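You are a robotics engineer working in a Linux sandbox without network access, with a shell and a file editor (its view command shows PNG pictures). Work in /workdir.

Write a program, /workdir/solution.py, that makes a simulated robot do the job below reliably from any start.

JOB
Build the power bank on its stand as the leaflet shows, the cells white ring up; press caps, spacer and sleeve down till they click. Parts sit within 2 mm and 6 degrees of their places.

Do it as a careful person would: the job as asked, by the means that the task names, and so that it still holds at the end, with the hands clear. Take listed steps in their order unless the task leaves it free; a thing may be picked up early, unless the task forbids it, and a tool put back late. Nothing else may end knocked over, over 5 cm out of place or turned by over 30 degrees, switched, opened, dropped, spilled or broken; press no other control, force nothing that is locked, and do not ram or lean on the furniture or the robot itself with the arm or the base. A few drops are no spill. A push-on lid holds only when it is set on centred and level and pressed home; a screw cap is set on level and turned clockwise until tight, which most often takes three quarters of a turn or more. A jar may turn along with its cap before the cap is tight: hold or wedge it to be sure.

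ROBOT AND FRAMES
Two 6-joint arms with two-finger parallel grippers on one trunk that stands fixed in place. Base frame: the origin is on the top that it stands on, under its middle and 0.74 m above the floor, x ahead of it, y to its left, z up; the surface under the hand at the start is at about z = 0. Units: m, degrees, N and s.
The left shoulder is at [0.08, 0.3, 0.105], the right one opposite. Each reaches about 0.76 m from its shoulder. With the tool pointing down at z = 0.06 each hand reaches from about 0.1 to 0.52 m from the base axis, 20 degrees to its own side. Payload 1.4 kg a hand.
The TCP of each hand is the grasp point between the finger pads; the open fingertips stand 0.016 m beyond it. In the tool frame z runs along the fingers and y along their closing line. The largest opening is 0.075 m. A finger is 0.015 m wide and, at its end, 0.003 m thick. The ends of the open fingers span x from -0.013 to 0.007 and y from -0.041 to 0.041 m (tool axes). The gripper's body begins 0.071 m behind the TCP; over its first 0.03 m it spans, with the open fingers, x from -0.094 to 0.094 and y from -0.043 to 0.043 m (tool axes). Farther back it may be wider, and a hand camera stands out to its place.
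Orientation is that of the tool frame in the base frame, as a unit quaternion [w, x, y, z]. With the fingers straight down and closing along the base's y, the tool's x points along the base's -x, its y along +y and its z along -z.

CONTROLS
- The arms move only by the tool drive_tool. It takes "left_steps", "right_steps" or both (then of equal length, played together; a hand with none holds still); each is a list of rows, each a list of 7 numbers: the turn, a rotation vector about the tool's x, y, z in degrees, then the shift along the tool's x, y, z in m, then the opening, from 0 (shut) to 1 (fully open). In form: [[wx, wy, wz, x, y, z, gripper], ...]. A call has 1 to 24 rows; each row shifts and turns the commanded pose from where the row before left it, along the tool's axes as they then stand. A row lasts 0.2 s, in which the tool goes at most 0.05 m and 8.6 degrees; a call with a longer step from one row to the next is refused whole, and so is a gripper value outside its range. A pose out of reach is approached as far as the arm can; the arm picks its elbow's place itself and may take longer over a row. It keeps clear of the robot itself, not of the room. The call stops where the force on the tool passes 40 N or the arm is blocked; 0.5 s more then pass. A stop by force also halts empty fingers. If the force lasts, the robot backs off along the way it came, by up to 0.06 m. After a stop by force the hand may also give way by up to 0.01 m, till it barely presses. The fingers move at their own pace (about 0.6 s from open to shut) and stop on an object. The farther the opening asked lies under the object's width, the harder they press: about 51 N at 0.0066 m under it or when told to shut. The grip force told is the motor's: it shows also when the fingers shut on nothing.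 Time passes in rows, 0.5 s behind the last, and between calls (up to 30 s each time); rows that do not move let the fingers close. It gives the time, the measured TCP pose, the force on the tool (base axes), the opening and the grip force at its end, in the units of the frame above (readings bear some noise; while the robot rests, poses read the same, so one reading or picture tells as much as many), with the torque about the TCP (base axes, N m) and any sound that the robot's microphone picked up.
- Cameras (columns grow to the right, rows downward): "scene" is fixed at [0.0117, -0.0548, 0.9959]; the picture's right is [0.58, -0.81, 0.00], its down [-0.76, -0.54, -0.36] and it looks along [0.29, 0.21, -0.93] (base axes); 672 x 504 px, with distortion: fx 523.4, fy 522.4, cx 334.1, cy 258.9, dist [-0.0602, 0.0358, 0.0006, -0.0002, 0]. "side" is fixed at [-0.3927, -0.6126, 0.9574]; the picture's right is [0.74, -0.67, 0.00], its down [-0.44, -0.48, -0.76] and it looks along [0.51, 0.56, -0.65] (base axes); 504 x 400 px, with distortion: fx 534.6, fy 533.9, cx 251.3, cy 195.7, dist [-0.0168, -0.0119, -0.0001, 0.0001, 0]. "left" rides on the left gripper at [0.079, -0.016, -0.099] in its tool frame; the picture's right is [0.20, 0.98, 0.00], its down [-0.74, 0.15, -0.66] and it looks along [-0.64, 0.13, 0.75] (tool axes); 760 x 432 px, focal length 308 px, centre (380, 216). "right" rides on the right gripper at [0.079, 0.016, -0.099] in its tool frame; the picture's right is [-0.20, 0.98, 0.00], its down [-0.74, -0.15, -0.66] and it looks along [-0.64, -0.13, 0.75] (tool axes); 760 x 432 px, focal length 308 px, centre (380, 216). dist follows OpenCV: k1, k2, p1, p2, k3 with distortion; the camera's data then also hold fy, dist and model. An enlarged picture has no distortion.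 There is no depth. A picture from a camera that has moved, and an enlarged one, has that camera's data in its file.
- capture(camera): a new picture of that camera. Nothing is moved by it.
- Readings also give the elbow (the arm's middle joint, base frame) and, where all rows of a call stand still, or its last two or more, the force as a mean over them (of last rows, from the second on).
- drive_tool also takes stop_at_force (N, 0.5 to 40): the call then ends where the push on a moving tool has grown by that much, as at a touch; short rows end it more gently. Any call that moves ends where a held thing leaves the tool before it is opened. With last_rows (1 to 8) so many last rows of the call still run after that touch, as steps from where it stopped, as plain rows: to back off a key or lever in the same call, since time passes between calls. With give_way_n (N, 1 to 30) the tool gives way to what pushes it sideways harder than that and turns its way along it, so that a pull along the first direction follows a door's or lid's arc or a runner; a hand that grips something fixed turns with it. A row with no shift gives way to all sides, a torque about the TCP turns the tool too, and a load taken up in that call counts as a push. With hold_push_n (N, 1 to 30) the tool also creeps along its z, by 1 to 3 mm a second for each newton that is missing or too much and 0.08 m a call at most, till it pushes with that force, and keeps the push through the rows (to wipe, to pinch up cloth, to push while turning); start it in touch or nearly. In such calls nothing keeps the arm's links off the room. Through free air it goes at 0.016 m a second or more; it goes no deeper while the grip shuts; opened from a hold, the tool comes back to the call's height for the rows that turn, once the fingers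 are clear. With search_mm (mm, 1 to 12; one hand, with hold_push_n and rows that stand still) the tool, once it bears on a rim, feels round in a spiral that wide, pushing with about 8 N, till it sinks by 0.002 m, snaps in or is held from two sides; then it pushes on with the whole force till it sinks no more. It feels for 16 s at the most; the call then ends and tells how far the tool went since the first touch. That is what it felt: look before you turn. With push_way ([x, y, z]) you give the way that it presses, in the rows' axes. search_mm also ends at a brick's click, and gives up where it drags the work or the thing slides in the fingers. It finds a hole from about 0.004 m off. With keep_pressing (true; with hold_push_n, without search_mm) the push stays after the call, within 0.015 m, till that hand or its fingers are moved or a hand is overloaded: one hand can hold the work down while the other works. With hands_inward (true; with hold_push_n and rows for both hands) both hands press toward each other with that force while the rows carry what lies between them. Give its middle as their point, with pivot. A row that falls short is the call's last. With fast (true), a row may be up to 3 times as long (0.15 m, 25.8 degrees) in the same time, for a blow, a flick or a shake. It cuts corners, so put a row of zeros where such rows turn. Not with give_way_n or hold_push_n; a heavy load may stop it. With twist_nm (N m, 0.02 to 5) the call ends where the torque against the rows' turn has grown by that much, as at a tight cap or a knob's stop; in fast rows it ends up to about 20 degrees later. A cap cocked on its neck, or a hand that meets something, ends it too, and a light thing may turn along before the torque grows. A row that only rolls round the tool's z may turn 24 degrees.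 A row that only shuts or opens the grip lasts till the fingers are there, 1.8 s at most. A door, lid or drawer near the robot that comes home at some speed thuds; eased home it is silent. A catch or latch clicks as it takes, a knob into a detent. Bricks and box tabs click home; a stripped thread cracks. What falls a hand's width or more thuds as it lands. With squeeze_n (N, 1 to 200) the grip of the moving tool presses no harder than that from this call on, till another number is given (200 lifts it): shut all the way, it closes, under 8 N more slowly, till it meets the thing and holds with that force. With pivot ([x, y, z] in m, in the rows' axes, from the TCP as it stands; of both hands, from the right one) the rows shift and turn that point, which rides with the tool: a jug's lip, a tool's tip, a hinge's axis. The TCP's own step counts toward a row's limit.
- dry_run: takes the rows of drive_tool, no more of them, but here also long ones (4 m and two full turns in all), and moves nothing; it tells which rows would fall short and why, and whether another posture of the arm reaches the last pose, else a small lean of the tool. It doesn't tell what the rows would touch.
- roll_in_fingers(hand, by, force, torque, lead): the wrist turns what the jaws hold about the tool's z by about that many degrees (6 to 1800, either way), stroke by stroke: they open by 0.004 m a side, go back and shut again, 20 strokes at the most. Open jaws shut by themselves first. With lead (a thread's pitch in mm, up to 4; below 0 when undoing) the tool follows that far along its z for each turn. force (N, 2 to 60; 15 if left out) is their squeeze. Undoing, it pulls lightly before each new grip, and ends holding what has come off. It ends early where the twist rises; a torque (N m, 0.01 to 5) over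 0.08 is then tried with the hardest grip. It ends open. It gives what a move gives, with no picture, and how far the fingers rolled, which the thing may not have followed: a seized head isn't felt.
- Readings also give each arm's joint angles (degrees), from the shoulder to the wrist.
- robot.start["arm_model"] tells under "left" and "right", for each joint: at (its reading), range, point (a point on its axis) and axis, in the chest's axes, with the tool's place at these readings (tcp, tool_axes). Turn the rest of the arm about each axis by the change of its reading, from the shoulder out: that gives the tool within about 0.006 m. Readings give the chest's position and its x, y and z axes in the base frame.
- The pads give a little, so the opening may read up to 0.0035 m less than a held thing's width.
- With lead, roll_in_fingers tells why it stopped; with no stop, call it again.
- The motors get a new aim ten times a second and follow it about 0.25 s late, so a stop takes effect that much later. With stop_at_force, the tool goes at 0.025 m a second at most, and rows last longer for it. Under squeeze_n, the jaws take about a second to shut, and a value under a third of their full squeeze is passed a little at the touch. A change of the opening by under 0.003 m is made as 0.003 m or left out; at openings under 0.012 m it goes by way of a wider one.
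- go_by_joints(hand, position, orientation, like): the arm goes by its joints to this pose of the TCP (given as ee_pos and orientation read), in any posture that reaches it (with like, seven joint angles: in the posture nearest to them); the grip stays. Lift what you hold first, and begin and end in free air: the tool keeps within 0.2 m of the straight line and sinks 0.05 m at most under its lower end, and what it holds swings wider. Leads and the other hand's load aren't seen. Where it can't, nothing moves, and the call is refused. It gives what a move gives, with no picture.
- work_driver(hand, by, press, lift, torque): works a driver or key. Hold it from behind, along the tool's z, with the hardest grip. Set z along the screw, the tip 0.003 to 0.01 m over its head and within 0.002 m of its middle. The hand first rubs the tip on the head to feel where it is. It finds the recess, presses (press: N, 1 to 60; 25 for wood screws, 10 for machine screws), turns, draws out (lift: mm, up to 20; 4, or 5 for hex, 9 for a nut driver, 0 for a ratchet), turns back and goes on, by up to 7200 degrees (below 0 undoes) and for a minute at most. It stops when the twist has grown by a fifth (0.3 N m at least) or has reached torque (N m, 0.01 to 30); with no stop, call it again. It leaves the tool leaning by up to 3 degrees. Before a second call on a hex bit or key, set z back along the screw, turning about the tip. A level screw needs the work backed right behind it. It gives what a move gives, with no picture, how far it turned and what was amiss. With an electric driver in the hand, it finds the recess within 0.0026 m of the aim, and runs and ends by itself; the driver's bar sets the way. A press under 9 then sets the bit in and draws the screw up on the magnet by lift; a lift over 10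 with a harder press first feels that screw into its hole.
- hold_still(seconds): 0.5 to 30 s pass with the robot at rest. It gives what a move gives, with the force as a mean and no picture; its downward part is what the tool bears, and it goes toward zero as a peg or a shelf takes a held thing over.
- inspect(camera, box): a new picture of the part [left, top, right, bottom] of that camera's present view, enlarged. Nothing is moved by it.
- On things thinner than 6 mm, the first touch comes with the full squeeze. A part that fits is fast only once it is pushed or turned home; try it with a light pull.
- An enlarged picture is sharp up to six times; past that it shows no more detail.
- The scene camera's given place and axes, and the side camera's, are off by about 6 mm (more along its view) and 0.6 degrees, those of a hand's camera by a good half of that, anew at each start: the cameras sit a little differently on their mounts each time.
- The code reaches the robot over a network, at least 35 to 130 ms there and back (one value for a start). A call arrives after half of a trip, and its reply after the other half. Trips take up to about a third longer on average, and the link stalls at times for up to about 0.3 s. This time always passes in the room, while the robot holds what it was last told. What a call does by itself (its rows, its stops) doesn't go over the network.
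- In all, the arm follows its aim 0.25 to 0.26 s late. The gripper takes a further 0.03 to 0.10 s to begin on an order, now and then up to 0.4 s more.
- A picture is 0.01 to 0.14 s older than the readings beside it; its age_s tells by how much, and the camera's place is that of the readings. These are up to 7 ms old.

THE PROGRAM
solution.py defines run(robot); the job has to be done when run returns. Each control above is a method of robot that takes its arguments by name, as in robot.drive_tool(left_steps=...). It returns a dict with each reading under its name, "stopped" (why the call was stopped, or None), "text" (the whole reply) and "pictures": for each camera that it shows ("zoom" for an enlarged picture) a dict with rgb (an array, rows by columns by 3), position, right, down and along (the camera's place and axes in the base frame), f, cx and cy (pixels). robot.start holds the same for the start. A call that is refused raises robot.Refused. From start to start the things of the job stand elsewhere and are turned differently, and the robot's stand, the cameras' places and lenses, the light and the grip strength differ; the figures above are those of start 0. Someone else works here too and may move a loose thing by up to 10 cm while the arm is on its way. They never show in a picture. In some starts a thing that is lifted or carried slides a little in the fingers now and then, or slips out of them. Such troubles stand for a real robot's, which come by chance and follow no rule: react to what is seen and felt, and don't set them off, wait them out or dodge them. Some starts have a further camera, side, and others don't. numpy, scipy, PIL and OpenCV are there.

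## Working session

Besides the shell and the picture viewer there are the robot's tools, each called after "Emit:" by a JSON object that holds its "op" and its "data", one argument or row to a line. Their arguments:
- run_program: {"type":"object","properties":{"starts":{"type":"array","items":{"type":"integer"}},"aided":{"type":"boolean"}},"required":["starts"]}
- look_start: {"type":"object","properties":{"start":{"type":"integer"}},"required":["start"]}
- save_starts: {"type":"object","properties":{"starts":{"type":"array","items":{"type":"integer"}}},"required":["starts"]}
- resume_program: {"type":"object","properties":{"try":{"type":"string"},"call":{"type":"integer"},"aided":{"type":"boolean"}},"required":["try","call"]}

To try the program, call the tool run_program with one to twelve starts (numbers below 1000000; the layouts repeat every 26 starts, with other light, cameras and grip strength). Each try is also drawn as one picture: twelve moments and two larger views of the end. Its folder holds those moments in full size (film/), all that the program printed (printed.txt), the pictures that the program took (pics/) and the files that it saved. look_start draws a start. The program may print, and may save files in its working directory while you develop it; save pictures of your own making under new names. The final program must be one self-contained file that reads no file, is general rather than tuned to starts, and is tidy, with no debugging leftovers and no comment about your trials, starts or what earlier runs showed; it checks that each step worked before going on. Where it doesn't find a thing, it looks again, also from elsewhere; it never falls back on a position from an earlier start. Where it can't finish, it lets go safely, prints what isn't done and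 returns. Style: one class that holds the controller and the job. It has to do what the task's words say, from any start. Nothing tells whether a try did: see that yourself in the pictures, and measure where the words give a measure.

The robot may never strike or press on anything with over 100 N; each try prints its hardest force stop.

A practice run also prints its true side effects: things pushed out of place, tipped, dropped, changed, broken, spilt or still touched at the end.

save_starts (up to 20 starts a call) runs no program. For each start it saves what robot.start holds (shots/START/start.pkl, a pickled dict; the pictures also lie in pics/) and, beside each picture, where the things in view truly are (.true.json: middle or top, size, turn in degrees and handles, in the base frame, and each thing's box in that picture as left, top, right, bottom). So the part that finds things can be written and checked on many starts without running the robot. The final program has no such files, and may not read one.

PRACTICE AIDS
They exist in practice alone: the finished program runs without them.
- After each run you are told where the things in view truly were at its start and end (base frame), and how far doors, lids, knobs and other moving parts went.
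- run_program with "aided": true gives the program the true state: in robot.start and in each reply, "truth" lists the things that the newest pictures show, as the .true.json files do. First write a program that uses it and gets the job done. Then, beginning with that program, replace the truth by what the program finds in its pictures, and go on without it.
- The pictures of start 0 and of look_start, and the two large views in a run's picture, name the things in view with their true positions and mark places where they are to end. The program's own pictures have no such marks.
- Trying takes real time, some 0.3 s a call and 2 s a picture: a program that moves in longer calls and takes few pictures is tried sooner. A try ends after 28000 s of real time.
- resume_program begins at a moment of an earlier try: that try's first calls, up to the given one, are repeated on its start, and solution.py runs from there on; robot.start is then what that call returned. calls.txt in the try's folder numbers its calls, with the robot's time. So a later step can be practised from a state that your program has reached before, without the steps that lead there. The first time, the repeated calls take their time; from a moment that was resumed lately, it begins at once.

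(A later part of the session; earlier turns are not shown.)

```bash
cd /workdir; sed -n 1,340p src/g_class.py
```

```text
class Trouble(Exception):
    """A step has not worked."""


class PowerBankBuilder:
    """Keeps one Kalman estimate of the arms' errors, the cameras and the parts, and builds by it."""

    def __init__(self, robot):
        self.robot, self.reading = robot, robot.start
        self.cov, self.nodes = np.zeros((0, 0)), []
        self.hands = [self.new_hand(name) for name in BASES]
        self.scene = self.new_camera('scene', None, spread(7, 7, 12, 0.7, 0.7, 0.7))
        self.things = [self.new_node(kind, None, None, np.eye(6), shape=MODELS[kind], part=PARTS[kind], seat=None,
                                     last=None, tried=[], strayed=False) for kind in SEARCH_ORDER]
        self.stand = self.things[0]
        self.stand.seat = np.eye(4)
        self.heights, self.cards = np.full(COLUMNS.shape[:2], np.inf), np.zeros(COLUMNS.shape[:2], bool)
        self.field, self.clicks, self.failures, self.attempt = None, 0, [], None
        self.setbacks = (Trouble, robot.Refused, np.linalg.LinAlgError)

    # ------------------------------------------------------------ the estimate

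    def new_node(self, kind, parent, pose, cov, **more):
        node = Record(kind=kind, parent=parent, pose=pose, slot=slice(len(self.cov), len(self.cov) + len(cov)), **more)
        self.cov = block_diag(self.cov, cov)
        self.nodes.append(node)
        return node

    def new_hand(self, name):
        """A hand's errors are a lasting offset and a passing play for each joint."""
        hand = self.new_node('hand', None, None, np.diag(np.r_[OFFSETS, np.full(6, PLAY)] ** 2), name=name,
                             base=BASES[name], error=np.zeros((2, 6)), read=self.joints(name),
                             sag=np.zeros(6), friction=FRICTION, lag_cov=np.tile(np.diag([0.5 * DEG, 0.15 * DEG]) ** 2, (6, 1, 1)), opening=0.075, held=None, anchored=False)
        hand.aim = hand.read
        hand.camera = self.new_camera(name, hand, spread(4, 4, 4, 0.4, 0.4, 0.4))
        return hand

    def new_camera(self, name, parent, cov):
        picture = self.robot.start['pictures'][name]
        gain = table_gain(picture['rgb'])
        return self.new_node('camera', parent, inv(self.pose(parent)) @ camera_pose(picture), cov, name=name,
                             gain=np.ones(3) if gain is None else gain, f=picture['f'],
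                             centre=np.array([picture['cx'], picture['cy']]), size=np.array(picture['rgb'].shape[1::-1]))

    def pose(self, node):
        if node is None:
            return np.eye(4)
        if node.kind == 'hand':
            return forward(node.base, node.read + node.error.sum(0))
        return self.pose(node.parent) @ node.pose

    def rates(self, node):
        """How a node moves, in its own axes, with each error of the estimate."""
        if node is None:
            return np.zeros((6, len(self.cov)))
        rates = self.rates(node.parent)
        if node.kind == 'hand':
            rates[:, node.slot] = np.tile(jacobian(node.base, node.read + node.error.sum(0)), 2)
        else:
            rates = adjoint(inv(node.pose)) @ rates
            rates[:, node.slot] += np.eye(6)
        return rates

    def relative(self, a, b):
        """The pose of b in the axes of a, and its rates."""
        Z = inv(self.pose(a)) @ self.pose(b)
        return Z, self.rates(b) - adjoint(inv(Z)) @ self.rates(a)

    def doubt(self, a, b):
        """How far from its estimate b may well be, as seen from a."""
        H = self.relative(a, b)[1][:3]
        return np.sqrt(np.trace(H @ self.cov @ H.T))

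    def update(self, H, information, pull):
        PH = self.cov @ H.T
        gain = PH @ np.linalg.inv(np.eye(len(H)) + information @ H @ PH)
        self.cov = self.cov - gain @ information @ PH.T
        self.cov = (self.cov + self.cov.T) / 2
        change = gain @ pull
        for node in self.nodes:
            if node.kind == 'hand':
                node.error = node.error + change[node.slot].reshape(2, 6)
            elif node.pose is not None:
                node.pose = nudge(node.pose, change[node.slot])

    def expect(self, a, b, X, *sigma):
        """Takes it as measured that b has the pose X in the axes of a."""
        Z, H = self.relative(a, b)
        information = np.linalg.inv(spread(*sigma))
        self.update(H, information, information @ offset(Z, X))

    def restart(self, node, parent, pose, cov):
        node.parent, node.pose = parent, pose
        self.cov[node.slot], self.cov[:, node.slot] = 0, 0
        self.cov[node.slot, node.slot] = cov

    def redefine(self, node, parent, pose, H):
        T = np.eye(len(self.cov))
        T[node.slot] = H
        node.parent, node.pose, self.cov = parent, pose, T @ self.cov @ T.T

    def attach(self, node, parent):
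        self.redefine(node, parent, *self.relative(parent, node))

    def loosen(self, node, cov):
        self.cov[node.slot, node.slot] += cov

    def found(self, *kinds):
        return [t for t in self.things if t.pose is not None and (not kinds or t.kind in kinds)]

    def distance(self, thing, points):
        return prism_distance(self.pose(thing), thing.shape.high, thing.shape.high[2], points)

    def built(self, *kinds):
        return [t for t in self.found(*kinds) if t.seat is not None]

    # ------------------------------------------------------------ seeing

    def photograph(self, camera, things=()):
        """All of a camera's view, or the part of it that shows the given things."""
        low, high = np.zeros(2), camera.size
        if things:
            where = np.vstack([pixels(camera, apply(self.relative(camera, t)[0], t.shape.corners)) for t in things])
            where = np.clip(where, 0, camera.size)
            half = camera.size / 2 * np.clip(np.max((np.ptp(where, axis=0) + 40) / camera.size), 0.25 if camera.parent else 0.17, 1)
            middle = np.clip((where.min(0) + where.max(0)) / 2, half, camera.size - half)
            low, high = middle - half, middle + half
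        picture = self.robot.inspect(camera=camera.name, box=np.r_[low, high].tolist())['pictures']['zoom']
        gain = table_gain(picture['rgb'])
        camera.gain = camera.gain if gain is None else gain
        return Record(image=picture['rgb'] * camera.gain.astype(np.float32), f=picture['f'], camera=camera,
                      centre=np.array([picture['cx'], picture['cy']]) - 0.5,
                      fingers=[(inv(camera.pose), jaws(self.width(camera.parent)), 1.0 * MM)] if camera.parent else [])

    def overview(self):
        """A sharp view from the scene camera."""
        whole = self.robot.capture(camera='scene')['pictures']['scene']
        tile = self.scene.size / 3
        boxes = [np.clip(np.r_[tile * at - 3, tile * np.add(at, 1) + 3], 0, np.tile(self.scene.size, 2))
                 for at in itertools.product(range(3), repeat=2)]
        view = mosaic(whole, [self.robot.inspect(camera='scene', box=b.tolist())['pictures']['zoom'] for b in boxes], 3)
        view.camera, view.fingers = self.scene, []
        self.loosen(self.scene, spread(0.5, 0.5, 0.5, 0.03, 0.03, 0.03))
        return view

    def kept(self, view):
        """Ties a hand's view to the place where it was taken, so that it still serves after the hand has moved."""
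        node = self.new_node('camera', view.camera, np.eye(4), STILL)
        self.attach(node, None)
        view.camera = node
        return view

    def blockers(self, view, thing, Z):
        """The fingers and the things that may stand before the given one in the view."""
        def extent(X, shape):
            middle = apply(X, (shape.low + shape.high) / 2)
            return unit(middle), np.arcsin(min(np.linalg.norm(shape.high - shape.low) / 2 / np.linalg.norm(middle), 1))

        way, size = extent(Z, thing.shape)
        blockers, to_camera = list(view.fingers), inv(self.pose(view.camera))
        for other in self.found():
            Y = to_camera @ self.pose(other)
            other_way, other_size = extent(Y, other.shape)
            open_to_view = other is thing or other is self.stand or (other.kind, thing.kind) == ('foot cap', 'plate')
            if not open_to_view and way @ other_way > np.cos(size + other_size):
                blockers.append((Y, other.shape, 0.5 * MM))
        return blockers

    def absorb(self, view, thing, fit):
        Z, H = self.relative(view.camera, thing)
        slop = spread(0.1, 0.1, 0.15, 0.3, 0.3, 100) if thing.kind == 'cell' else spread(0.1, 0.1, 0.15, 0.2, 0.1, 0.1)
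        soften = np.linalg.inv((5 if thing.kind in ('stand', 'holder') else 1) * np.eye(6) + fit.information @ slop)
        self.update(H, soften @ fit.information, soften @ (fit.information @ offset(Z, fit.pose) + fit.pull))

    def measure(self, view, thing, moved):
        """The fit of a thing in the view, where enough of it shows."""
        Z, H = self.relative(view.camera, thing)
        if not np.any(inside(view, pixels(view, apply(Z, thing.shape.corners)))):
            return None
        prior = 1.5 * (H @ self.cov @ H.T + moved) + spread(0.4, 0.4, 0.4, 0.3, 0.3, 0.3)
        fit = fit_pose(view, Z, thing.shape, prior, self.blockers(view, thing, Z))
        self.note('observe', view, thing, Z, fit, fit is not None and fit.match > 0.6)
        if fit and np.trace(prior[:3, :3]) > 0.016 ** 2:
            return fit if fit.match + min(fit.share, 0.75) / 2 > 1.13 else None
        return fit if fit and (fit.share >= 0.15 or fit.count >= 25 and fit.match > 0.8) else None

    def observe(self, view, thing, least=0.6, moves=(STILL,)):
        """Corrects the estimate by how the thing shows in the view, and tells whether it does. It may have
        moved by any of the given spreads, but each wider one has to fit clearly better."""
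        best = None
        for moved in moves:
            fit = self.measure(view, thing, moved) if least < 1 else None
            if fit and fit.match >= least:
                best, least = (fit, moved), fit.match
            least += 0.1
        if best:
            self.loosen(thing, best[1])
            self.absorb(view, thing, best[0])
        return best is not None

    def study_fingers(self, hand):
        """Finds where the camera sits on the hand, from the fingertips in its view."""
        shape = jaws(self.width(hand))
        tips = self.new_node('tips', hand, np.eye(4), STILL, shape=model(shape.bodies[:2]))
        for things in ([], [tips]):
            view = self.photograph(hand.camera, things)
            Z, H = self.relative(hand.camera, hand)
            fit = fit_pose(view, Z, shape, 1.5 * H @ self.cov @ H.T + spread(0.3, 0.3, 0.3, 0.1, 0.1, 0.1))
            if fit and fit.match > 0.85:
                self.absorb(view, hand, fit)

    def read_label(self, view, sleeve):
        """Gives the sleeve the axes in which its label, a little nearer to the top end, fits best."""
        Z = self.relative(view.camera, sleeve)[0]
        fits = [fit_pose(view, Z @ end, sleeve.shape, spread(2, 2, 2, 1, 1, 1), view.fingers) for end in ENDS]
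        self.note('label', [fit and round(fit.match, 2) for fit in fits])
        self.relabel(sleeve, ENDS[np.argmax([fit.match if fit else 0 for fit in fits])])

    def read_ends(self, views, cell):
        """Turns the cell's axes over where its white ring shows at the other end, and tells whether it does."""
        upright, overturned = (sum(cell_end(view, self.relative(view.camera, cell)[0] @ twin) for view in views)
                               for twin in cell.part.twins)
        self.note('ends', upright, overturned)
        if overturned > upright:
            self.relabel(cell, cell.part.twins[1])
        return overturned > upright

    def candidates(self, view, thing):
        """Fits of the thing at the places where its colour shows, each with a score."""
        eye, part, shape = self.pose(view.camera), thing.part, thing.shape
        rests = part.rests if thing.kind == 'sleeve' else [part.waits]
        found = []
        for rest in rests:
            upright = rest[2, 2] > 0.7
            spin = 0.01 if thing.kind == 'cell' and upright else 5
            sigma = (5, 5, 7, 0.7, 0.7, spin) if view.camera is self.scene else (6, 6, 10, 2.5, 2.5, spin)
            places = likely_places(coarsened(view), eye, thing.kind, rest, SEARCH_ORDER.count(thing.kind) + 3)
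            for X in (place @ flip @ rest for place in places for flip in FLIPS[:2 - upright]):
                fit = None if self.taken(X, shape) else fit_pose(view, inv(eye) @ X, shape, level_spread(X, *sigma), view.fingers)
                if fit:
                    found.append(Record(view=view, fit=fit, place=X, score=fit.match * min(1, fit.share / 0.7)))
        return found

    def taken(self, X, shape):
        """Whether a known thing or the robot itself is where the shape would be."""
        middle = apply(X, (shape.low + shape.high) / 2)
        return (any(self.distance(t, middle) < 0.012 for t in self.found())
                or any(prism_distance(Y, (r, r), height, middle) < 0.003 for Y, r, height in FIXTURES))

    def search(self, views):
        """Looks for the missing things in the views."""
        options, unseen = {}, []
        for thing in (t for t in self.things if t.pose is None and t.last is None):
            if thing.kind not in options:
                options[thing.kind] = sorted((c for view in views for c in self.candidates(view, thing) if c.score > 0.62),
                                             key=lambda c: c.score + 0.1 * (c.view.camera is self.scene))
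            while options[thing.kind] and thing.pose is None:
                best = options[thing.kind].pop()
                eye = self.pose(best.view.camera)
                X = eye @ best.fit.pose
                way = X[:3, 3] - eye[:3, 3]
                rest = flat(*(eye[:3, 3] + way * (best.place[2, 3] - eye[2, 3]) / way[2]),
                            yaw_of(X @ inv(best.place))) @ frame(best.place[:3, :3])
                if not self.taken(rest, thing.shape):
                    self.restart(thing, None, rest, STILL)
                    self.unsure(thing, 40, 2.5 if thing.kind == 'bridge' else 0.4, 0.3, 10)
                    self.absorb(best.view, thing, best.fit)
                    self.note('adopt', best.view, thing, best.fit.pose, best.fit, True)
                    unseen += [(view, thing) for view in views if view is not best.view and not self.observe(view, thing, 0.85)]
        for view, thing in unseen:
            self.observe(view, thing, 0.7)

    def carve(self, view):
        """Notes as free whatever the view looks through on its way to the table or a known thing."""
        eye = self.pose(view.camera)
        coarse = coarsened(view)
        ground = cv2.morphologyEx(coloured(coarse, 'table', 'card').astype(np.uint8), cv2.MORPH_OPEN, np.ones((3, 3), np.uint8))
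        for thing in self.found():
            if view.camera is self.scene or thing.part.thin:
                ground |= silhouette(coarse, inv(eye) @ self.pose(thing), thing.shape, 0.006)
        ground = cv2.morphologyEx(ground, cv2.MORPH_CLOSE, np.ones((7, 7), np.uint8))
        self.heights = np.minimum(self.heights, free_heights(coarse, eye, ground > 0))
        if view.camera is self.scene:
            self.cards |= lookup(coarse, coloured(coarse, 'card'), apply(inv(eye), FEET))
        for thing in self.found():
            X, height = self.pose(thing), thing.shape.high[2]
            self.heights[prism_distance(X, thing.shape.high, height, FEET + EZ * apply(X, EZ * height / 2)[2]) < 0.012] = 0
        self.field = None

    def survey(self):
        """Folds the arms and finds the parts and the free room."""
        views = []
        for hand in self.hands:
            bearing = hand.read[0]
            self.anchor(hand)
            self.move(hand, [self.stance(hand, bearing, 0.32, 10), self.stance(hand, bearing)])
            self.study_fingers(hand)
        for bearings in ((0, 45), (20, 60)):
            for inward in bearings:
                for hand in self.hands:
                    self.move(hand, [self.stance(hand, -np.sign(hand.base[1]) * inward * DEG)])
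                views += [self.kept(self.photograph(hand.camera)) for hand in self.hands] + [self.overview()]
            self.search(views)
            if all(t.pose is not None for t in self.things if t.kind != 'holder'):
                break
        if self.stand.pose is None:
            raise Trouble('the stand is not in sight')
        for view in views:
            if self.doubt(view.camera, self.stand) < 0.008:
                self.carve(view)

    # ------------------------------------------------------------ things that have fallen or were moved

    def miss(self, thing):
        """Notes that a thing is no longer where it was."""
        thing.last = apply(self.pose(thing), thing.shape.middle)
        self.note('LOST', thing, thing.last)
        thing.pose, thing.seat, thing.strayed = None, None, True

    def gone(self, view, thing):
        """Whether bare ground shows in the view where the thing should be."""
        shown = silhouette(coarsened(view), self.relative(view.camera, thing)[0], thing.shape, 0)
        bare = coloured(coarsened(view), 'table', 'card')[shown]
        return len(bare) > 50 and bare.mean() > (0.7 if thing.part.thin and thing.part.seats else 0.35)

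    def sights(self, views, thing):
        """Each view with its camera's pose and its votes for the missing thing."""
        alike = next((kinds for kinds in LOOKALIKES if thing.kind in kinds), [thing.kind])
        sights = []
        for view in views:
            eye, coarse = self.pose(view.camera), coarsened(view)
            shapes = [(inv(eye) @ self.pose(other), other.shape) for other in self.found(*alike) if other is not thing]
            shapes += [(X, Record(corners=points)) for X, fingers, _ in view.fingers for points, _ in fingers.bodies if 'fingers' in alike]
            explained = np.zeros(coarse.image.shape[:2], bool)
            for X, shape in shapes:
                explained |= silhouette(coarse, X, shape, 0.003)
            sights.append((coarse, eye, colour_votes(coarse, thing.kind, explained, coarse.f / eye[2, 3])))
        return sights
```

```bash
cd /workdir; sed -n 341,700p src/g_class.py
```

```text
    def close_views(self, thing):
        """Takes a hand to two places over the thing, from which it sees two sides of it at a slant."""
        eyes = np.array([(PEEKS @ hand.camera.pose)[:, :3, 3] for hand in self.hands])
        costs = excess(52 * DEG - np.arccos(unit(eyes)[..., 2]), (5 if thing.kind == 'dust cap' else 15) * DEG)
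        for _ in range(2):
            middle = apply(self.pose(thing), thing.shape.middle) + EZ * 0.3 * max(thing.shape.high[2] - 0.02, 0)
            X, lines = frame(p=middle) @ PEEKS, middle + np.multiply.outer(np.linspace(0.1, 0.6, 10), eyes)
            screened = np.any([self.distance(other, lines) < 0.008 for other in self.found() if other is not thing], (0, 1))
            total = self.crowding(X, 0, self.strain(X, 0) + costs + 15 * screened, [], 0.075)
            if total.min() > 70:
                raise Trouble('a place cannot be seen from close by')
            h, k = np.unravel_index(total.argmin(), total.shape)
            hand = self.hands[h]
            hand.opening = 0.075
            self.park(self.mate(hand))
            self.travel(hand, self.posture(hand, X[k]))
            costs += 30 * np.exp(-np.sum((eyes - eyes[h, k]) ** 2, -1) / 0.09 ** 2)
            costs[1 - h] += 5
            yield hand

    def identify(self, thing, poses, views):
        """Gives the thing the pose that explains the most edges in the views: one of the given ones, either way
        up, or a rest on the table at their place. In doubt it rests, and upright."""
        def suppose(X, tilt):
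            A = adjoint(shift(*thing.shape.middle) @ frame(X[:3, :3].T))
            self.restart(thing, None, X, A @ spread(4, 4, 4, tilt, tilt, 5) @ A.T)

        def rated(X, tilt):
            suppose(X, tilt)
            option = Record(pose=X, tilt=tilt, fitted=X, match=0, score=0)
            for view in views:
                if fit := self.measure(view, thing, STILL):
                    option.score += fit.count * max(2 * fit.match - 1, 0) * (1.2 if X[2, 2] > 0.7 else 1) * (1.1 if tilt == 1 else 1)
                    if (match := fit.match * min(fit.share / 0.6, 1)) > option.match:
                        option.match, option.fitted = match, self.pose(view.camera) @ fit.pose
            return option

        twins = thing.part.twins
        options = [rated(X @ twin, 6) for X in poses for twin in twins] + [rated(X, 1) for X in laid(thing.part, poses[0])]
        for option in sorted(options, key=lambda option: option.score)[-2:]:
            options += [rated(option.fitted @ twin, 3) for twin in twins]
        self.note('identify', thing, ' '.join('%d%s:%d/%d' % (tilt_of(o.pose) / DEG, 'r' * (o.tilt == 1), o.score, o.match * 100) for o in options))
        best = max(options, key=lambda option: option.score)
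        suppose(best.pose, best.tilt)
        if best.match < 0.7 or not any([self.observe(view, thing) for view in views]):
            return False
        if thing.kind == 'cell':
            self.read_ends(views, thing)
        X = self.pose(thing)
        lowest = apply(X, thing.shape.corners)[:, 2].min()
        if lowest < 3 * MM:
            self.update(X[2:3, :3] @ self.rates(thing)[:3], np.eye(1) / (0.5 * MM) ** 2, [-lowest / (0.5 * MM) ** 2])
        return True

    def leads(self, thing, views):
        """Rough poses of the missing thing that haven't been followed up yet, those near its last place first."""
        everywhere = np.c_[BENCH, [0, 0.03 + self.stack_height()]]
        regions = [everywhere]
        if thing.last is not None:
            regions.insert(0, np.clip(thing.last + [[-0.13, -0.13, -1], [0.13, 0.13, 0.02]], *everywhere))
        sights = self.sights(views, thing)
        for region in regions:
            poses = [X for X, merit in likely_poses(sights, thing.shape, thing.part.rests, region, 0.05)[:3] if merit > 0.06]
            if region is not everywhere and not poses:
                poses = [shift(*thing.last[:2])]
            for X in poses:
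                middle = apply(X, thing.shape.middle)
                new = all(np.linalg.norm((middle - tried)[:2]) > 0.03 for tried in thing.tried)
                if new and room_distance(self.room(), middle[None] + 0.04 * EZ) > 0:
                    self.note('rough', thing, middle)
                    thing.tried.append(middle)
                    yield X

    def examine(self, thing, X, views):
        """Looks from close by whether the thing lies near the pose X."""
        shape, wide, close = thing.shape, [], []
        self.restart(thing, None, X, STILL)
        region = apply(X, shape.middle) + np.outer([-1, 1], [0.08, 0.08, 0.05])
        for hand in self.close_views(thing):
            wide.append(self.kept(self.photograph(hand.camera)))
            for other in self.found('stand', 'holder'):
                if other is not thing:
                    self.observe(wide[-1], other, 0.8)
            poses = likely_poses(self.sights(wide + views, thing), shape, thing.part.rests, region, 0.004)[:3]
            if poses[0][1] > 0.03:
                self.restart(thing, None, poses[0][0], STILL)
            close.append(self.kept(self.photograph(hand.camera, [thing])))
        self.note('closeup', thing, wide, close, views, [X for X, _ in poses])
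        return self.identify(thing, [X for X, _ in poses], close)

    def track_down(self, thing, views):
        """Finds a thing that may lie anyhow: roughly by its colour, then by its edges."""
        for X in self.leads(thing, views):
            try:
                if self.examine(thing, X, views):
                    thing.last, thing.tried = None, []
                    return
            except Trouble as trouble:
                print(f'{thing.kind}: {trouble}')
                self.let_go()
            thing.pose = None

    def stack_height(self):
        return max(t.seat[2, 3] + t.shape.high[2] for t in self.built())

    # ------------------------------------------------------------ moving

    def joints(self, name):
        angles = np.array(self.reading[name + '_joint angles'])[[0, 1, 3, 4, 5, 6]]
        return (angles - [0, 0, 90, 0, 90, 0]) * SIGNS[name] * DEG

    def width(self, hand):
        return self.reading[hand.name + '_width']

    def take_reading(self, reading):
        """A joint that has turned has a new play, and its offset has changed a little."""
        self.reading = reading
        self.clicks += reading['text'].count('snap')
        for hand in self.hands:
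            read = self.joints(hand.name)
            travel, hand.read = np.abs(read - hand.read), read
            stays = np.exp(-travel / (0.6 * DEG))
            keep = np.ones(len(self.cov))
            keep[hand.slot] = np.r_[np.ones(6), stays]
            self.cov *= np.outer(keep, keep)
            hand.error[1] *= stays
            drift = DRIFT ** 2 * (travel + 0.5 * travel[1:4].sum())
            self.loosen(hand, np.diag(np.r_[drift, PLAY ** 2 * (1 - stays ** 2)]))

    def anchor(self, hand):
        """Makes the present pose the commanded one, from which all rows are counted."""
        aim = hand.read
        X = forward(hand.base, aim)
        self.take_reading(self.robot.go_by_joints(hand=hand.name, position=X[:3, 3].tolist(),
                                                  orientation=np.roll(Rotation.from_matrix(X[:3, :3]).as_quat(), 1).tolist(),
                                                  like=list(self.reading[hand.name + '_joint angles'])))
        hand.aim, hand.anchored = aim, True

    def send(self, hand, aims, **options):
        """Leads the arm's command through the given joint angles, a row for each."""
        rows, aim = [], hand.aim
        for goal in aims:
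            for count in itertools.count(1):
                X = forward(hand.base, np.linspace(aim, goal, count + 1))
                steps = np.array([offset(A, B) for A, B in zip(X, X[1:])])
                if np.all(np.linalg.norm(steps.reshape(-1, 2, 3), axis=2) <= [STEP * 1.08, STEP_TURN * 1.05]):
                    break
            rows += [[*(d[3:] / DEG).tolist(), *d[:3].tolist(), hand.opening / 0.075] for d in steps]
            aim = goal
        for first in range(0, len(rows), 24):
            self.take_reading(self.robot.drive_tool(**{hand.name + '_steps': rows[first:first + 24]}, **options))
            if self.reading['stopped'] or 'out of reach' in self.reading['text']:
                hand.aim, hand.anchored = hand.read, False
                if 'left the tool' in self.reading['text'] and hand.held:
                    self.lose(hand)
                raise Trouble(f'the {hand.name} arm was stopped: {self.reading["stopped"] or "out of reach"}')
        hand.aim = aim

    def follow(self, hand, goals, scatter=2.0, **options):
        """Leads each joint through the goals, ahead of them by the angle that its friction takes. What is
        missed at the end corrects the tracked command and the friction, unless scatter is None (in touch)."""
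        goals = np.array(goals)
        still = np.abs(goals - hand.read).max(0) < 0.06 * DEG
        aims, at, side, run, total = [], hand.read, np.zeros(6), np.zeros(6), 0
        for goal in goals:
            way = np.where(still | (np.abs(goal - at) < 1e-6), side, np.sign(goal - at))
            run, total = np.abs(goal - at) + run * (way == side), total + np.abs(goal - at).max()
            at, side = goal, way
            aims.append(np.clip(goal + hand.sag + hand.friction * side, *LIMITS))
        trail = np.array([hand.aim] + aims)
        try:
            self.send(hand, aims, **options)
            if scatter and np.abs(goals[-1] - hand.read).max() > 5 * DEG:
                raise Trouble(f'the {hand.name} arm is blocked')
        except Trouble:
            if 'left the tool' not in self.reading['text']:
                self.send(hand, trail[np.abs(trail - hand.read).sum(1).argmin()::-1])
            raise
        hand.lag_cov += np.diag([0.2 * DEG, 0.12 * DEG]) ** 2 * total
        if scatter:
            rates = np.c_[np.ones(6), side] * (run > 0.8 * DEG)[:, None]
            PH = np.einsum('jab,jb->ja', hand.lag_cov, rates)
            gain = PH / (np.sum(PH * rates, 1) + (scatter * SCATTER) ** 2)[:, None]
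            change = gain * np.clip(goals[-1] - hand.read, -2 * DEG, 2 * DEG)[:, None]
            hand.lag_cov -= gain[:, :, None] * PH[:, None]
            hand.sag = np.clip(hand.sag + change[:, 0], -3.5 * DEG, 3.5 * DEG)
            hand.friction = np.clip(hand.friction + change[:, 1], 0.3 * FRICTION, 2 * FRICTION)

    def move(self, hand, stops, pace=1.0, **options):
        """Turns the joints to each stop in turn, easing in and out."""
        goals = [hand.read]
        for stop in stops:
            X = forward(hand.base, np.linspace(goals[-1], stop, 5))
            length = np.linalg.norm(np.reshape([offset(A, B) for A, B in zip(X, X[1:])], (-1, 2, 3)), axis=2).sum(0)
            count = int(np.max(length / [STEP, STEP_TURN]) * 1.6 / pace) + 2
            goals += list(goals[-1] + np.outer(eased(count), stop - goals[-1]))
        self.follow(hand, goals[1:], **options)

    def glide(self, hand, X, speed=0.03, **options):
        """Takes the tool along a straight line to the pose X."""
        start = self.pose(hand)
        d = offset(start, X)
        count = int(max(np.linalg.norm(d[:3]), 0.15 * np.linalg.norm(d[3:])) / speed / 0.2) + 3
        self.follow(hand, [self.posture(hand, nudge(start, t * d)) for t in eased(count)], **options)

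    def approach(self, hand, goal):
        """Brings the joints that are off the goal to it, slowly and always from the same side."""
        back = BACK * (np.abs(goal - hand.read) > 1e-9)
        start = np.maximum(goal - back, LIMITS[0])
        self.follow(hand, [*(hand.read + np.outer(eased(3 + int(np.abs(start - hand.read).max() / (3 * DEG))), start - hand.read)),
                           *(goal + np.outer(np.linspace(1, 0, 10) ** 2, start - goal))], 1.0)

    def lower(self, hand, X, within):
        """Takes the tool straight down to the pose X, and mends its height with the shoulder."""
        self.glide(hand, X, 0.02)
        for _ in range(7):
            miss = offset(X, self.pose(hand))
            self.note('lowered', miss)
            high = self.pose(hand)[2, 3] - X[2, 3]
            if abs(miss[0]) > 3.5 * MM or abs(miss[1]) > 2.5 * MM:
                self.glide(hand, frame(p=0.008 * upward(X)) @ X)
                self.glide(hand, X, 0.01)
            elif abs(high) > within:
                self.approach(hand, hand.read + np.eye(6)[1] * high / self.reach(hand))
            else:
                return

    def reach(self, hand):
        """The shoulder's lever."""
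        return np.linalg.norm(self.pose(hand)[:2, 3] - hand.base[:2]) - SHOULDER[0]

    def grip(self, hand, opening, **options):
        hand.opening = float(np.clip(opening, 0, 0.075))
        self.send(hand, [hand.aim], **options)

    def posture(self, hand, X):
        """The joint readings that bring the tool to the pose X, or as near to it as they can."""
        inward = unit((hand.base - X[:3, 3]) * [1, 1, 0] - EZ * max(X[2, 3] - 0.2, 0))
        for k in range(40):
            q = inverse(hand.base, frame(p=inward * 0.01 * k) @ X)
            if np.all(np.isfinite(q)):
                return np.clip(q - hand.error.sum(0), LIMITS[0] + DEG, LIMITS[1] - DEG)
        raise Trouble('a pose is out of reach')

    def stance(self, hand, bearing, radius=0.2, lean=3):
        """The folded arm, its hand over everything on the table."""
        return inverse(hand.base, flat(*hand.base, bearing) @ shift(radius, 0, 0.165) @ turn(EY, -lean * DEG) @ DOWN)

    def room(self):
        if self.field is None:
            self.field = distance_field(self.heights)
        return self.field

    def clearance(self, hand, q, near=(), width=None):
        """The room that the arm has to spare in each posture. The fingers may touch the near things. With
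        a width, it is that of the empty hand, so wide open, when the other arm is out of the way."""
        q, carried = np.nan_to_num(q), hand_balls(hand, width or max(hand.opening, self.width(hand)))
        if hand.held and not width:
            carried = np.vstack([carried, load_balls(hand.held.pose, hand.held.shape)])
        centres, radii, spare = arm_balls(hand.base, q + hand.error.sum(0), carried)
        gaps = np.minimum(room_distance(self.room(), centres) + 0.005, centres[..., 2] + 0.01 * (radii < 0.004))
        for X, radius, height in FIXTURES:
            own = (np.arange(len(radii)) >= len(carried)) & np.allclose(X[:3, 3], hand.base)
            gaps = np.minimum(gaps, prism_distance(X, (radius, radius), height, centres) - np.minimum(radii, 0.015) + own)
        for thing in self.found():
            if all(thing is not h.held for h in self.hands):
                exempt = (radii < 0.015) * any(thing is t for t in near)
                gaps = np.minimum(gaps, self.distance(thing, centres) + exempt)
        if not width:
            mate = self.mate(hand)
            for centre, radius, _ in zip(*arm_balls(mate.base, mate.read + mate.error.sum(0), ROUGH_HAND)):
                gaps = np.minimum(gaps, np.linalg.norm(centres - centre, axis=-1) - radius - 0.02)
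        return np.minimum((gaps - radii - spare).min(-1), body_room(hand, q + hand.sag) - 0.004)

    def mate(self, hand):
        return self.hands[hand is self.hands[0]]

    def route(self, hand, goal):
        """Stops on a clear way to the goal: lifted and drawn in as far as the things on the way demand."""
        def lifted(q):
            X = forward(hand.base, q + hand.error.sum(0))
            inward = unit((hand.base - X[:3, 3]) * [1, 1, 0])
            room = max(np.linalg.norm(X[:2, 3] - hand.base[:2]) - 0.2, -0.1)
            return [q] + [self.posture(hand, frame(p=EZ * up + inward * min(back, room)) @ X)
                          for up in (0.03, 0.06, 0.1, 0.15, 0.2) for back in (0, 0.06, 0.14, 0.3) if back < 2 * up]

        ends = np.array([hand.read, goal])
        tips, slim = forward(hand.base, ends)[:, :3, 3], np.minimum(self.clearance(hand, ends), 0.02)

        def spare(a, b):
            q = np.linspace(a, b, int(np.abs(b - a).max() / (4 * DEG)) + 3)
            away = np.linalg.norm(forward(hand.base, q)[:, None, :3, 3] - tips, axis=2)
            wanted = np.minimum(slim - 0.003 + 0.12 * away, 0.022).min(1)
            return min((self.clearance(hand, q) - wanted).min(), 0)

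        def length(a, b):
            return np.abs((b - a) * [2, 3, 2, 1, 1, 0.7]).max() + 0.1 * (a is not b)

        starts, finishes = ([(q, spare(end, q) if k else 0) for k, q in enumerate(lifted(end))] for end in ends)
        ways = sorted(itertools.product(starts, finishes), key=lambda w: (
            length(starts[0][0], w[0][0]) + length(w[0][0], w[1][0]) + length(w[1][0], finishes[0][0])))
        best, stops = -np.inf, None
        for (a, room_a), (b, room_b) in ways:
            if min(room_a, room_b) > best and (room := min(room_a, room_b, spare(a, b))) > best:
                best, stops = room, [a, b, goal]
            if best == 0:
                break
        self.note('route', hand, best, stops)
        return [q for q, before in zip(stops, [hand.read] + stops) if np.abs(q - before).max() > 1e-9], best

    def travel(self, hand, goal):
        if not hand.anchored and self.clearance(hand, hand.read) > 0.008:
            self.anchor(hand)
        stops, room = self.route(hand, goal)
        if room < -0.015:
            raise Trouble(f'the {hand.name} arm has no clear way')
        if stops:
            self.move(hand, stops, 0.3 if room < -0.004 else 0.8 if hand.held else 1.0)

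    def park(self, hand, outward=60):
        """Folds the arm and swings it outward by so many degrees, or as near to that as there is room."""
        stances = np.array([self.stance(hand, np.sign(hand.base[1]) * a * DEG) for a in np.linspace(outward, 0, 5)])
        best = stances[np.minimum(self.clearance(hand, stances, width=0.075), 0.03).argmax()]
        if np.abs(best - hand.read).max() > 3 * DEG:
            self.travel(hand, best)
```

```bash
cd /workdir; cat src/h_plan.py
```

```text
    # ------------------------------------------------------------ choosing grips

    def joint_costs(self, hand, X, rise):
        """How near to its limits the arm comes as it takes the tool to the poses X, straight down from so much higher."""
        q = np.array([inverse(hand.base, shift(z=z) @ X) for z in {0, rise}]) - hand.error.sum(0)
        room, elbow = slack(q).min(0), np.nan_to_num(q[..., 2]).min(0)
        costs = 50 * (room < 2.5 * DEG) + excess(9 * DEG - room, 4 * DEG) + excess(-35 * DEG - elbow, 10 * DEG)
        for Y in (Y for name, Y in self.failures if name == hand.name):
            costs += 6 * np.exp(-np.sum(((X - Y) / [0.3, 0.3, 0.3, 0.03]) ** 2, (-1, -2)))
        return costs

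    def strain(self, X, rise):
        """For each hand, how awkward it is to work at the poses X."""
        lowest = (X[..., 2, :3] @ HAND_CORNERS.T).min(-1) + X[..., 2, 3]
        shared = (np.arccos(np.clip(-X[..., 2, 2], -1, 1)) / (22 * DEG)) ** 2 + excess(0.012 - lowest, 0.002)
        radii = [np.linalg.norm(X[..., :2, 3] - hand.base[:2], axis=-1) for hand in self.hands]
        return np.array([shared + self.joint_costs(hand, X, rise) + excess(0.17 - radius, 0.04) + excess(radius - 0.33, 0.12)
                         for hand, radius in zip(self.hands, radii)])

    def crowding(self, X, rise, costs, near, widths):
        """The costs of the tool poses X, raised for the lack of room round the hand when it is so wide open."""
        limit = min(150, costs.min() + 50)
        for hand, cost in zip(self.hands, costs):
            usable = cost < limit
            for width in np.unique(np.broadcast_to(widths, cost.shape)[usable]):
                these = usable & (widths == width)
                q = np.stack([inverse(hand.base, shift(z=z) @ X[these]) for z in {0, rise}]) - hand.error.sum(0)
                room = self.clearance(hand, q, near, width).min(0)
                cost[these] += excess(0.004 - room, 0.004) + excess(-room, 0.002)
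            cost[~usable] += 300
        return costs

    def seat_costs(self, thing):
        """The free seats, both ways round, and their costs by hand and grip. A row fills toward the camera."""
        part = thing.part
        filled = np.array([t.seat[0, 3] for t in self.built(part.kind)])
        free = np.array([seat for seat in part.seats if seat[0, 3] not in filled])
        seats = (free[:, None] @ FLIPS).reshape(-1, 4, 4)
        X = self.pose(self.stand) @ seats[:, None] @ part.grips[part.fitting]
        costs = np.full((2, len(seats), len(part.grips)), np.inf)
        costs[..., part.fitting] = self.crowding(X, part.lead, self.strain(X, part.lead + 0.012),
                                                 self.built() + [thing], part.widths[part.fitting])
        for k, seat in enumerate(seats):
            ahead = -seat[0, 0] * (filled - seat[0, 3]) > 0
            behind = -seat[0, 0] * (free[:, 0, 3] - seat[0, 3]) < 0
            costs[:, k] += (3 * ahead.any() + behind.sum()) * (part.kind == 'cell')
        return seats, costs

    def free_spots(self, thing, rests):
        """Poses for the thing on the bare table, the place that each belongs to, and a cost for tightness and detour."""
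        points = FEET[::5, ::5].reshape(-1, 3)
        points = points[(points[:, 0] > 0.1) & (points[:, 0] < 0.44) & (np.abs(points[:, 1] - 0.12) < 0.45)]
        places = np.array([shift(*point) @ rest for point in points for rest in rests])
        outline = load_balls(np.eye(4), thing.shape)[:, :3] @ np.swapaxes(places[:, :3, :3], 1, 2) + places[:, None, :3, 3]
        outline[..., 2] = 0.005
        room = room_distance(self.room(), outline)
        for X, radius, _ in FIXTURES:
            room = np.minimum(room, prism_distance(X, (radius, radius), 1, outline) - 0.04)
        for other in self.found():
            if other is not thing:
                margin = 0.01 * (other.shape.high[2] > 0.05 or other is self.stand)
                room = np.minimum(room, self.distance(other, outline) - margin)
        bare = distance_transform_edt(~binary_opening(self.cards, np.ones((3, 3)))) * GRID
        room = np.minimum(room, room_distance(bare[..., None], outline)).min(1)
        poses = [(k, places[k] @ T) for k in np.flatnonzero(room > 0.012) for T in symmetries(thing.kind, places[k])]
        if not poses:
            raise Trouble(f'there is no room to set the {thing.kind} down')
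        owners = np.array([k for k, _ in poses], int)
        detour = sum(np.linalg.norm(places[:, :2, 3] - self.pose(end)[:2, 3], axis=1) for end in (thing, self.stand))
        return np.array([X for _, X in poses]), owners, excess(0.04 - room[owners], 0.012) + 4 * detour[owners]

    def plan(self, thing):
        """How to pick a thing up, all that follows counted in: hand, turn of its axes, grip, the skew of the
        fingers, and the seat if it can go straight there."""
        part, turns = thing.part, symmetries(thing.kind, self.pose(thing))
        seats, sets = self.seat_costs(thing)
        direct = sets.min(1)
        near = [thing] + self.built() * (thing.parent is self.stand)
        for skews in (SKEWS[:1], SKEWS[:1] if thing.kind == 'cell' else SKEWS):
            X = self.pose(thing) @ turns[:, None, None] @ part.grips @ skews[:, None]
            unusual = part.costs + SKEW_COSTS[:len(skews), None] + excess(-MM - tip_height(X, part.widths), MM)
            picks = self.crowding(X, 0.025, self.strain(X, 0.025) + unusual, near, part.widths + 0.012)
            straight = picks[:, :, 0] + direct[:, None]
            if straight.min() < 9:
                break
        onward = np.full_like(direct, PASSING + direct.min())
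        if straight.min() > 9:
            upright = part.upright
            relays = self.relays(thing, part.grips[upright], picks.min((1, 2))[:, upright], direct[:, upright])[1]
            onward[:, upright] = np.minimum(onward[:, upright], relays.min(1))
        total = picks + onward[:, None, None]
        total[:, :, 0] = np.minimum(total[:, :, 0], straight)
        h, t, s, k = np.unravel_index(total.argmin(), total.shape)
        return Record(thing=thing, hand=self.hands[h], turn=turns[t], grip=part.grips[k], width=part.widths[k], skew=skews[s],
                      cost=total.min(), seat=seats[sets[h, :, k].argmin()] if straight.min() == total.min() else None)

    def relays(self, thing, grips, picks, direct):
        """Spots at which the thing may change hands or grips, up to twice, and the cost from there on by hand
        and grip. The room round the hand is only worked out for the places that would be chosen."""
        rests = [turn(EZ, a * DEG) for a in range(0, 1 if thing.kind == 'cell' else 180, 30)]
        if self.pose(thing)[2, 2] < 0.7 and thing.kind in ('cell', 'dust cap'):
            rests += [turn(EZ, a * DEG) @ thing.part.rests[1] for a in range(0, 360, 30)]
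        spots, owners, tight = self.free_spots(thing, rests)
        X = spots[:, None] @ grips
        costs, checked = self.strain(X, 0.025), set()
        for _ in range(25):
            onward = direct
            for _ in range(2):
                resting = np.full(owners.max() + 1, np.inf)
                np.minimum.at(resting, owners, (costs + onward[:, None]).min((0, 2)))
                relays = costs + (resting[owners] + tight + 6)[:, None]
                onward = np.minimum(direct, relays.min(1))
            place = owners[(relays + picks[:, None]).min((0, 2)).argmin()]
            if place in checked:
                break
            checked.add(place)
            here = owners == place
            costs[:, here] = self.crowding(X[here], 0.025, costs[:, here], [thing], thing.part.widths.max() + 0.014)
        return spots, relays

    def resting_spot(self, hand):
        """Where to stand the held thing so that it can be fetched again, and the cost of that detour."""
        thing, upright, h = hand.held, hand.held.part.upright, int(hand is self.hands[1])
        grips = np.vstack([thing.part.grips[upright], [inv(thing.pose)]])
        picks, direct = np.full((2, 2, len(grips)), np.inf)
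        picks[h, -1], direct[:, :-1] = 0, self.seat_costs(thing)[1].min(1)[:, upright]
        spots, relays = self.relays(thing, grips, picks, direct)
        return spots[relays[h, :, -1].argmin()], relays[h, :, -1].min() - direct.min()

    def meeting(self, giver):
        """The giver's pose in the air at which the other hand can take the held thing from above, and that hand's grip and width."""
        thing, part, taker = giver.held, giver.held.part, self.mate(giver)
        turns = symmetries(thing.kind, np.eye(4))
        grips = (turns[:, None] @ part.grips[part.fitting] @ shift(z=0.1 * thing.shape.high[0])).reshape(-1, 4, 4)
        widths = np.tile(part.widths[part.fitting], len(turns))
        theirs, costs = hand_balls(giver, self.width(giver)), []
        for grip, width in zip(grips, widths):
            ours = np.vstack([hand_balls(taker, width + wider) for wider in (0, 0.012, 0.024)])
            apart = np.linalg.norm(placed(thing.pose @ grip, ours)[:, None] - theirs[:, :3], axis=-1)
            gap = (apart - ours[:, 3:].sum(1)[:, None] - theirs[:, 3:].sum(1)).min()
            costs.append(excess(0.008 - gap, 0.003) + excess(np.arccos(np.clip(-grip[2, 2], -1, 1)), 15 * DEG))
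        chosen = np.argsort(costs)[:40]
        X = MEETINGS[:, None] @ thing.pose @ grips[chosen]
        costs = np.take(costs, chosen) + self.joint_costs(giver, MEETINGS, 0)[:, None] + np.maximum(
            self.joint_costs(taker, X, 0), self.joint_costs(taker, X @ shift(z=-0.07), 0))
        best = np.unravel_index(np.argsort(costs, None)[:200], costs.shape)
        for hand, poses in ((giver, MEETINGS[best[0]]), (taker, X[best])):
            q = inverse(hand.base, poses) - hand.error.sum(0)
            costs[best] += excess(0.03 - self.clearance(hand, q, width=0.075), 0.01) + np.sum(np.nan_to_num(q) ** 2, 1)
        m, k = (index[costs[best].argmin()] for index in best)
        self.note('meeting', MEETINGS[m][:3, 3], costs[m, k] / 1000, grips[chosen[k]][:3, 3])
        if costs[m, k] > 60:
            raise Trouble(f'the {thing.kind} cannot change hands')
        return MEETINGS[m], grips[chosen[k]], widths[chosen[k]]

    def hook_costs(self, sleeve, X):
        """By hand, dip and pinch, the cost of hooking the top end of the sleeve as it lies at pose X."""
        costs = np.maximum(self.strain(X @ BEFORE, 0.03), self.strain(X @ TIPPED, 0.02)) + HOOK_COSTS
        for poses in (X @ BEFORE, X @ HOOKED):
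            costs = self.crowding(poses, 0.02, costs, [sleeve], 0.034)
        return costs

    def turning_spot(self, hand, pinch):
        """Where and with which dip to lay down the sleeve, pinched at its foot, so that its top can be hooked."""
        sleeve, h = hand.held, int(hand is self.hands[1])
        spots, _, tight = self.free_spots(sleeve, [turn(EZ, a * DEG) @ sleeve.part.rests[1] for a in range(0, 360, 30)])
        here = self.strain(spots[:, None] @ ENDS[1] @ HOOKED[:, pinch], 0.06)[h] + HOOK_COSTS[:, pinch]
        there = self.strain(spots[:, None] @ HOOKED[1], 0.06) + HOOK_COSTS[1]
        options = []
        for k in np.argsort(here.min(1) + there.min((0, 2)) + tight)[:16]:
            costs = self.hook_costs(sleeve, spots[k] @ ENDS[1])[h, :, pinch]
            options.append((costs.min() + self.hook_costs(sleeve, spots[k]).min() + tight[k], k, costs.argmin()))
        cost, k, dip = min(options)
        self.note('turning', spots[k][:3, 3], cost / 1000)
        return spots[k], dip
```

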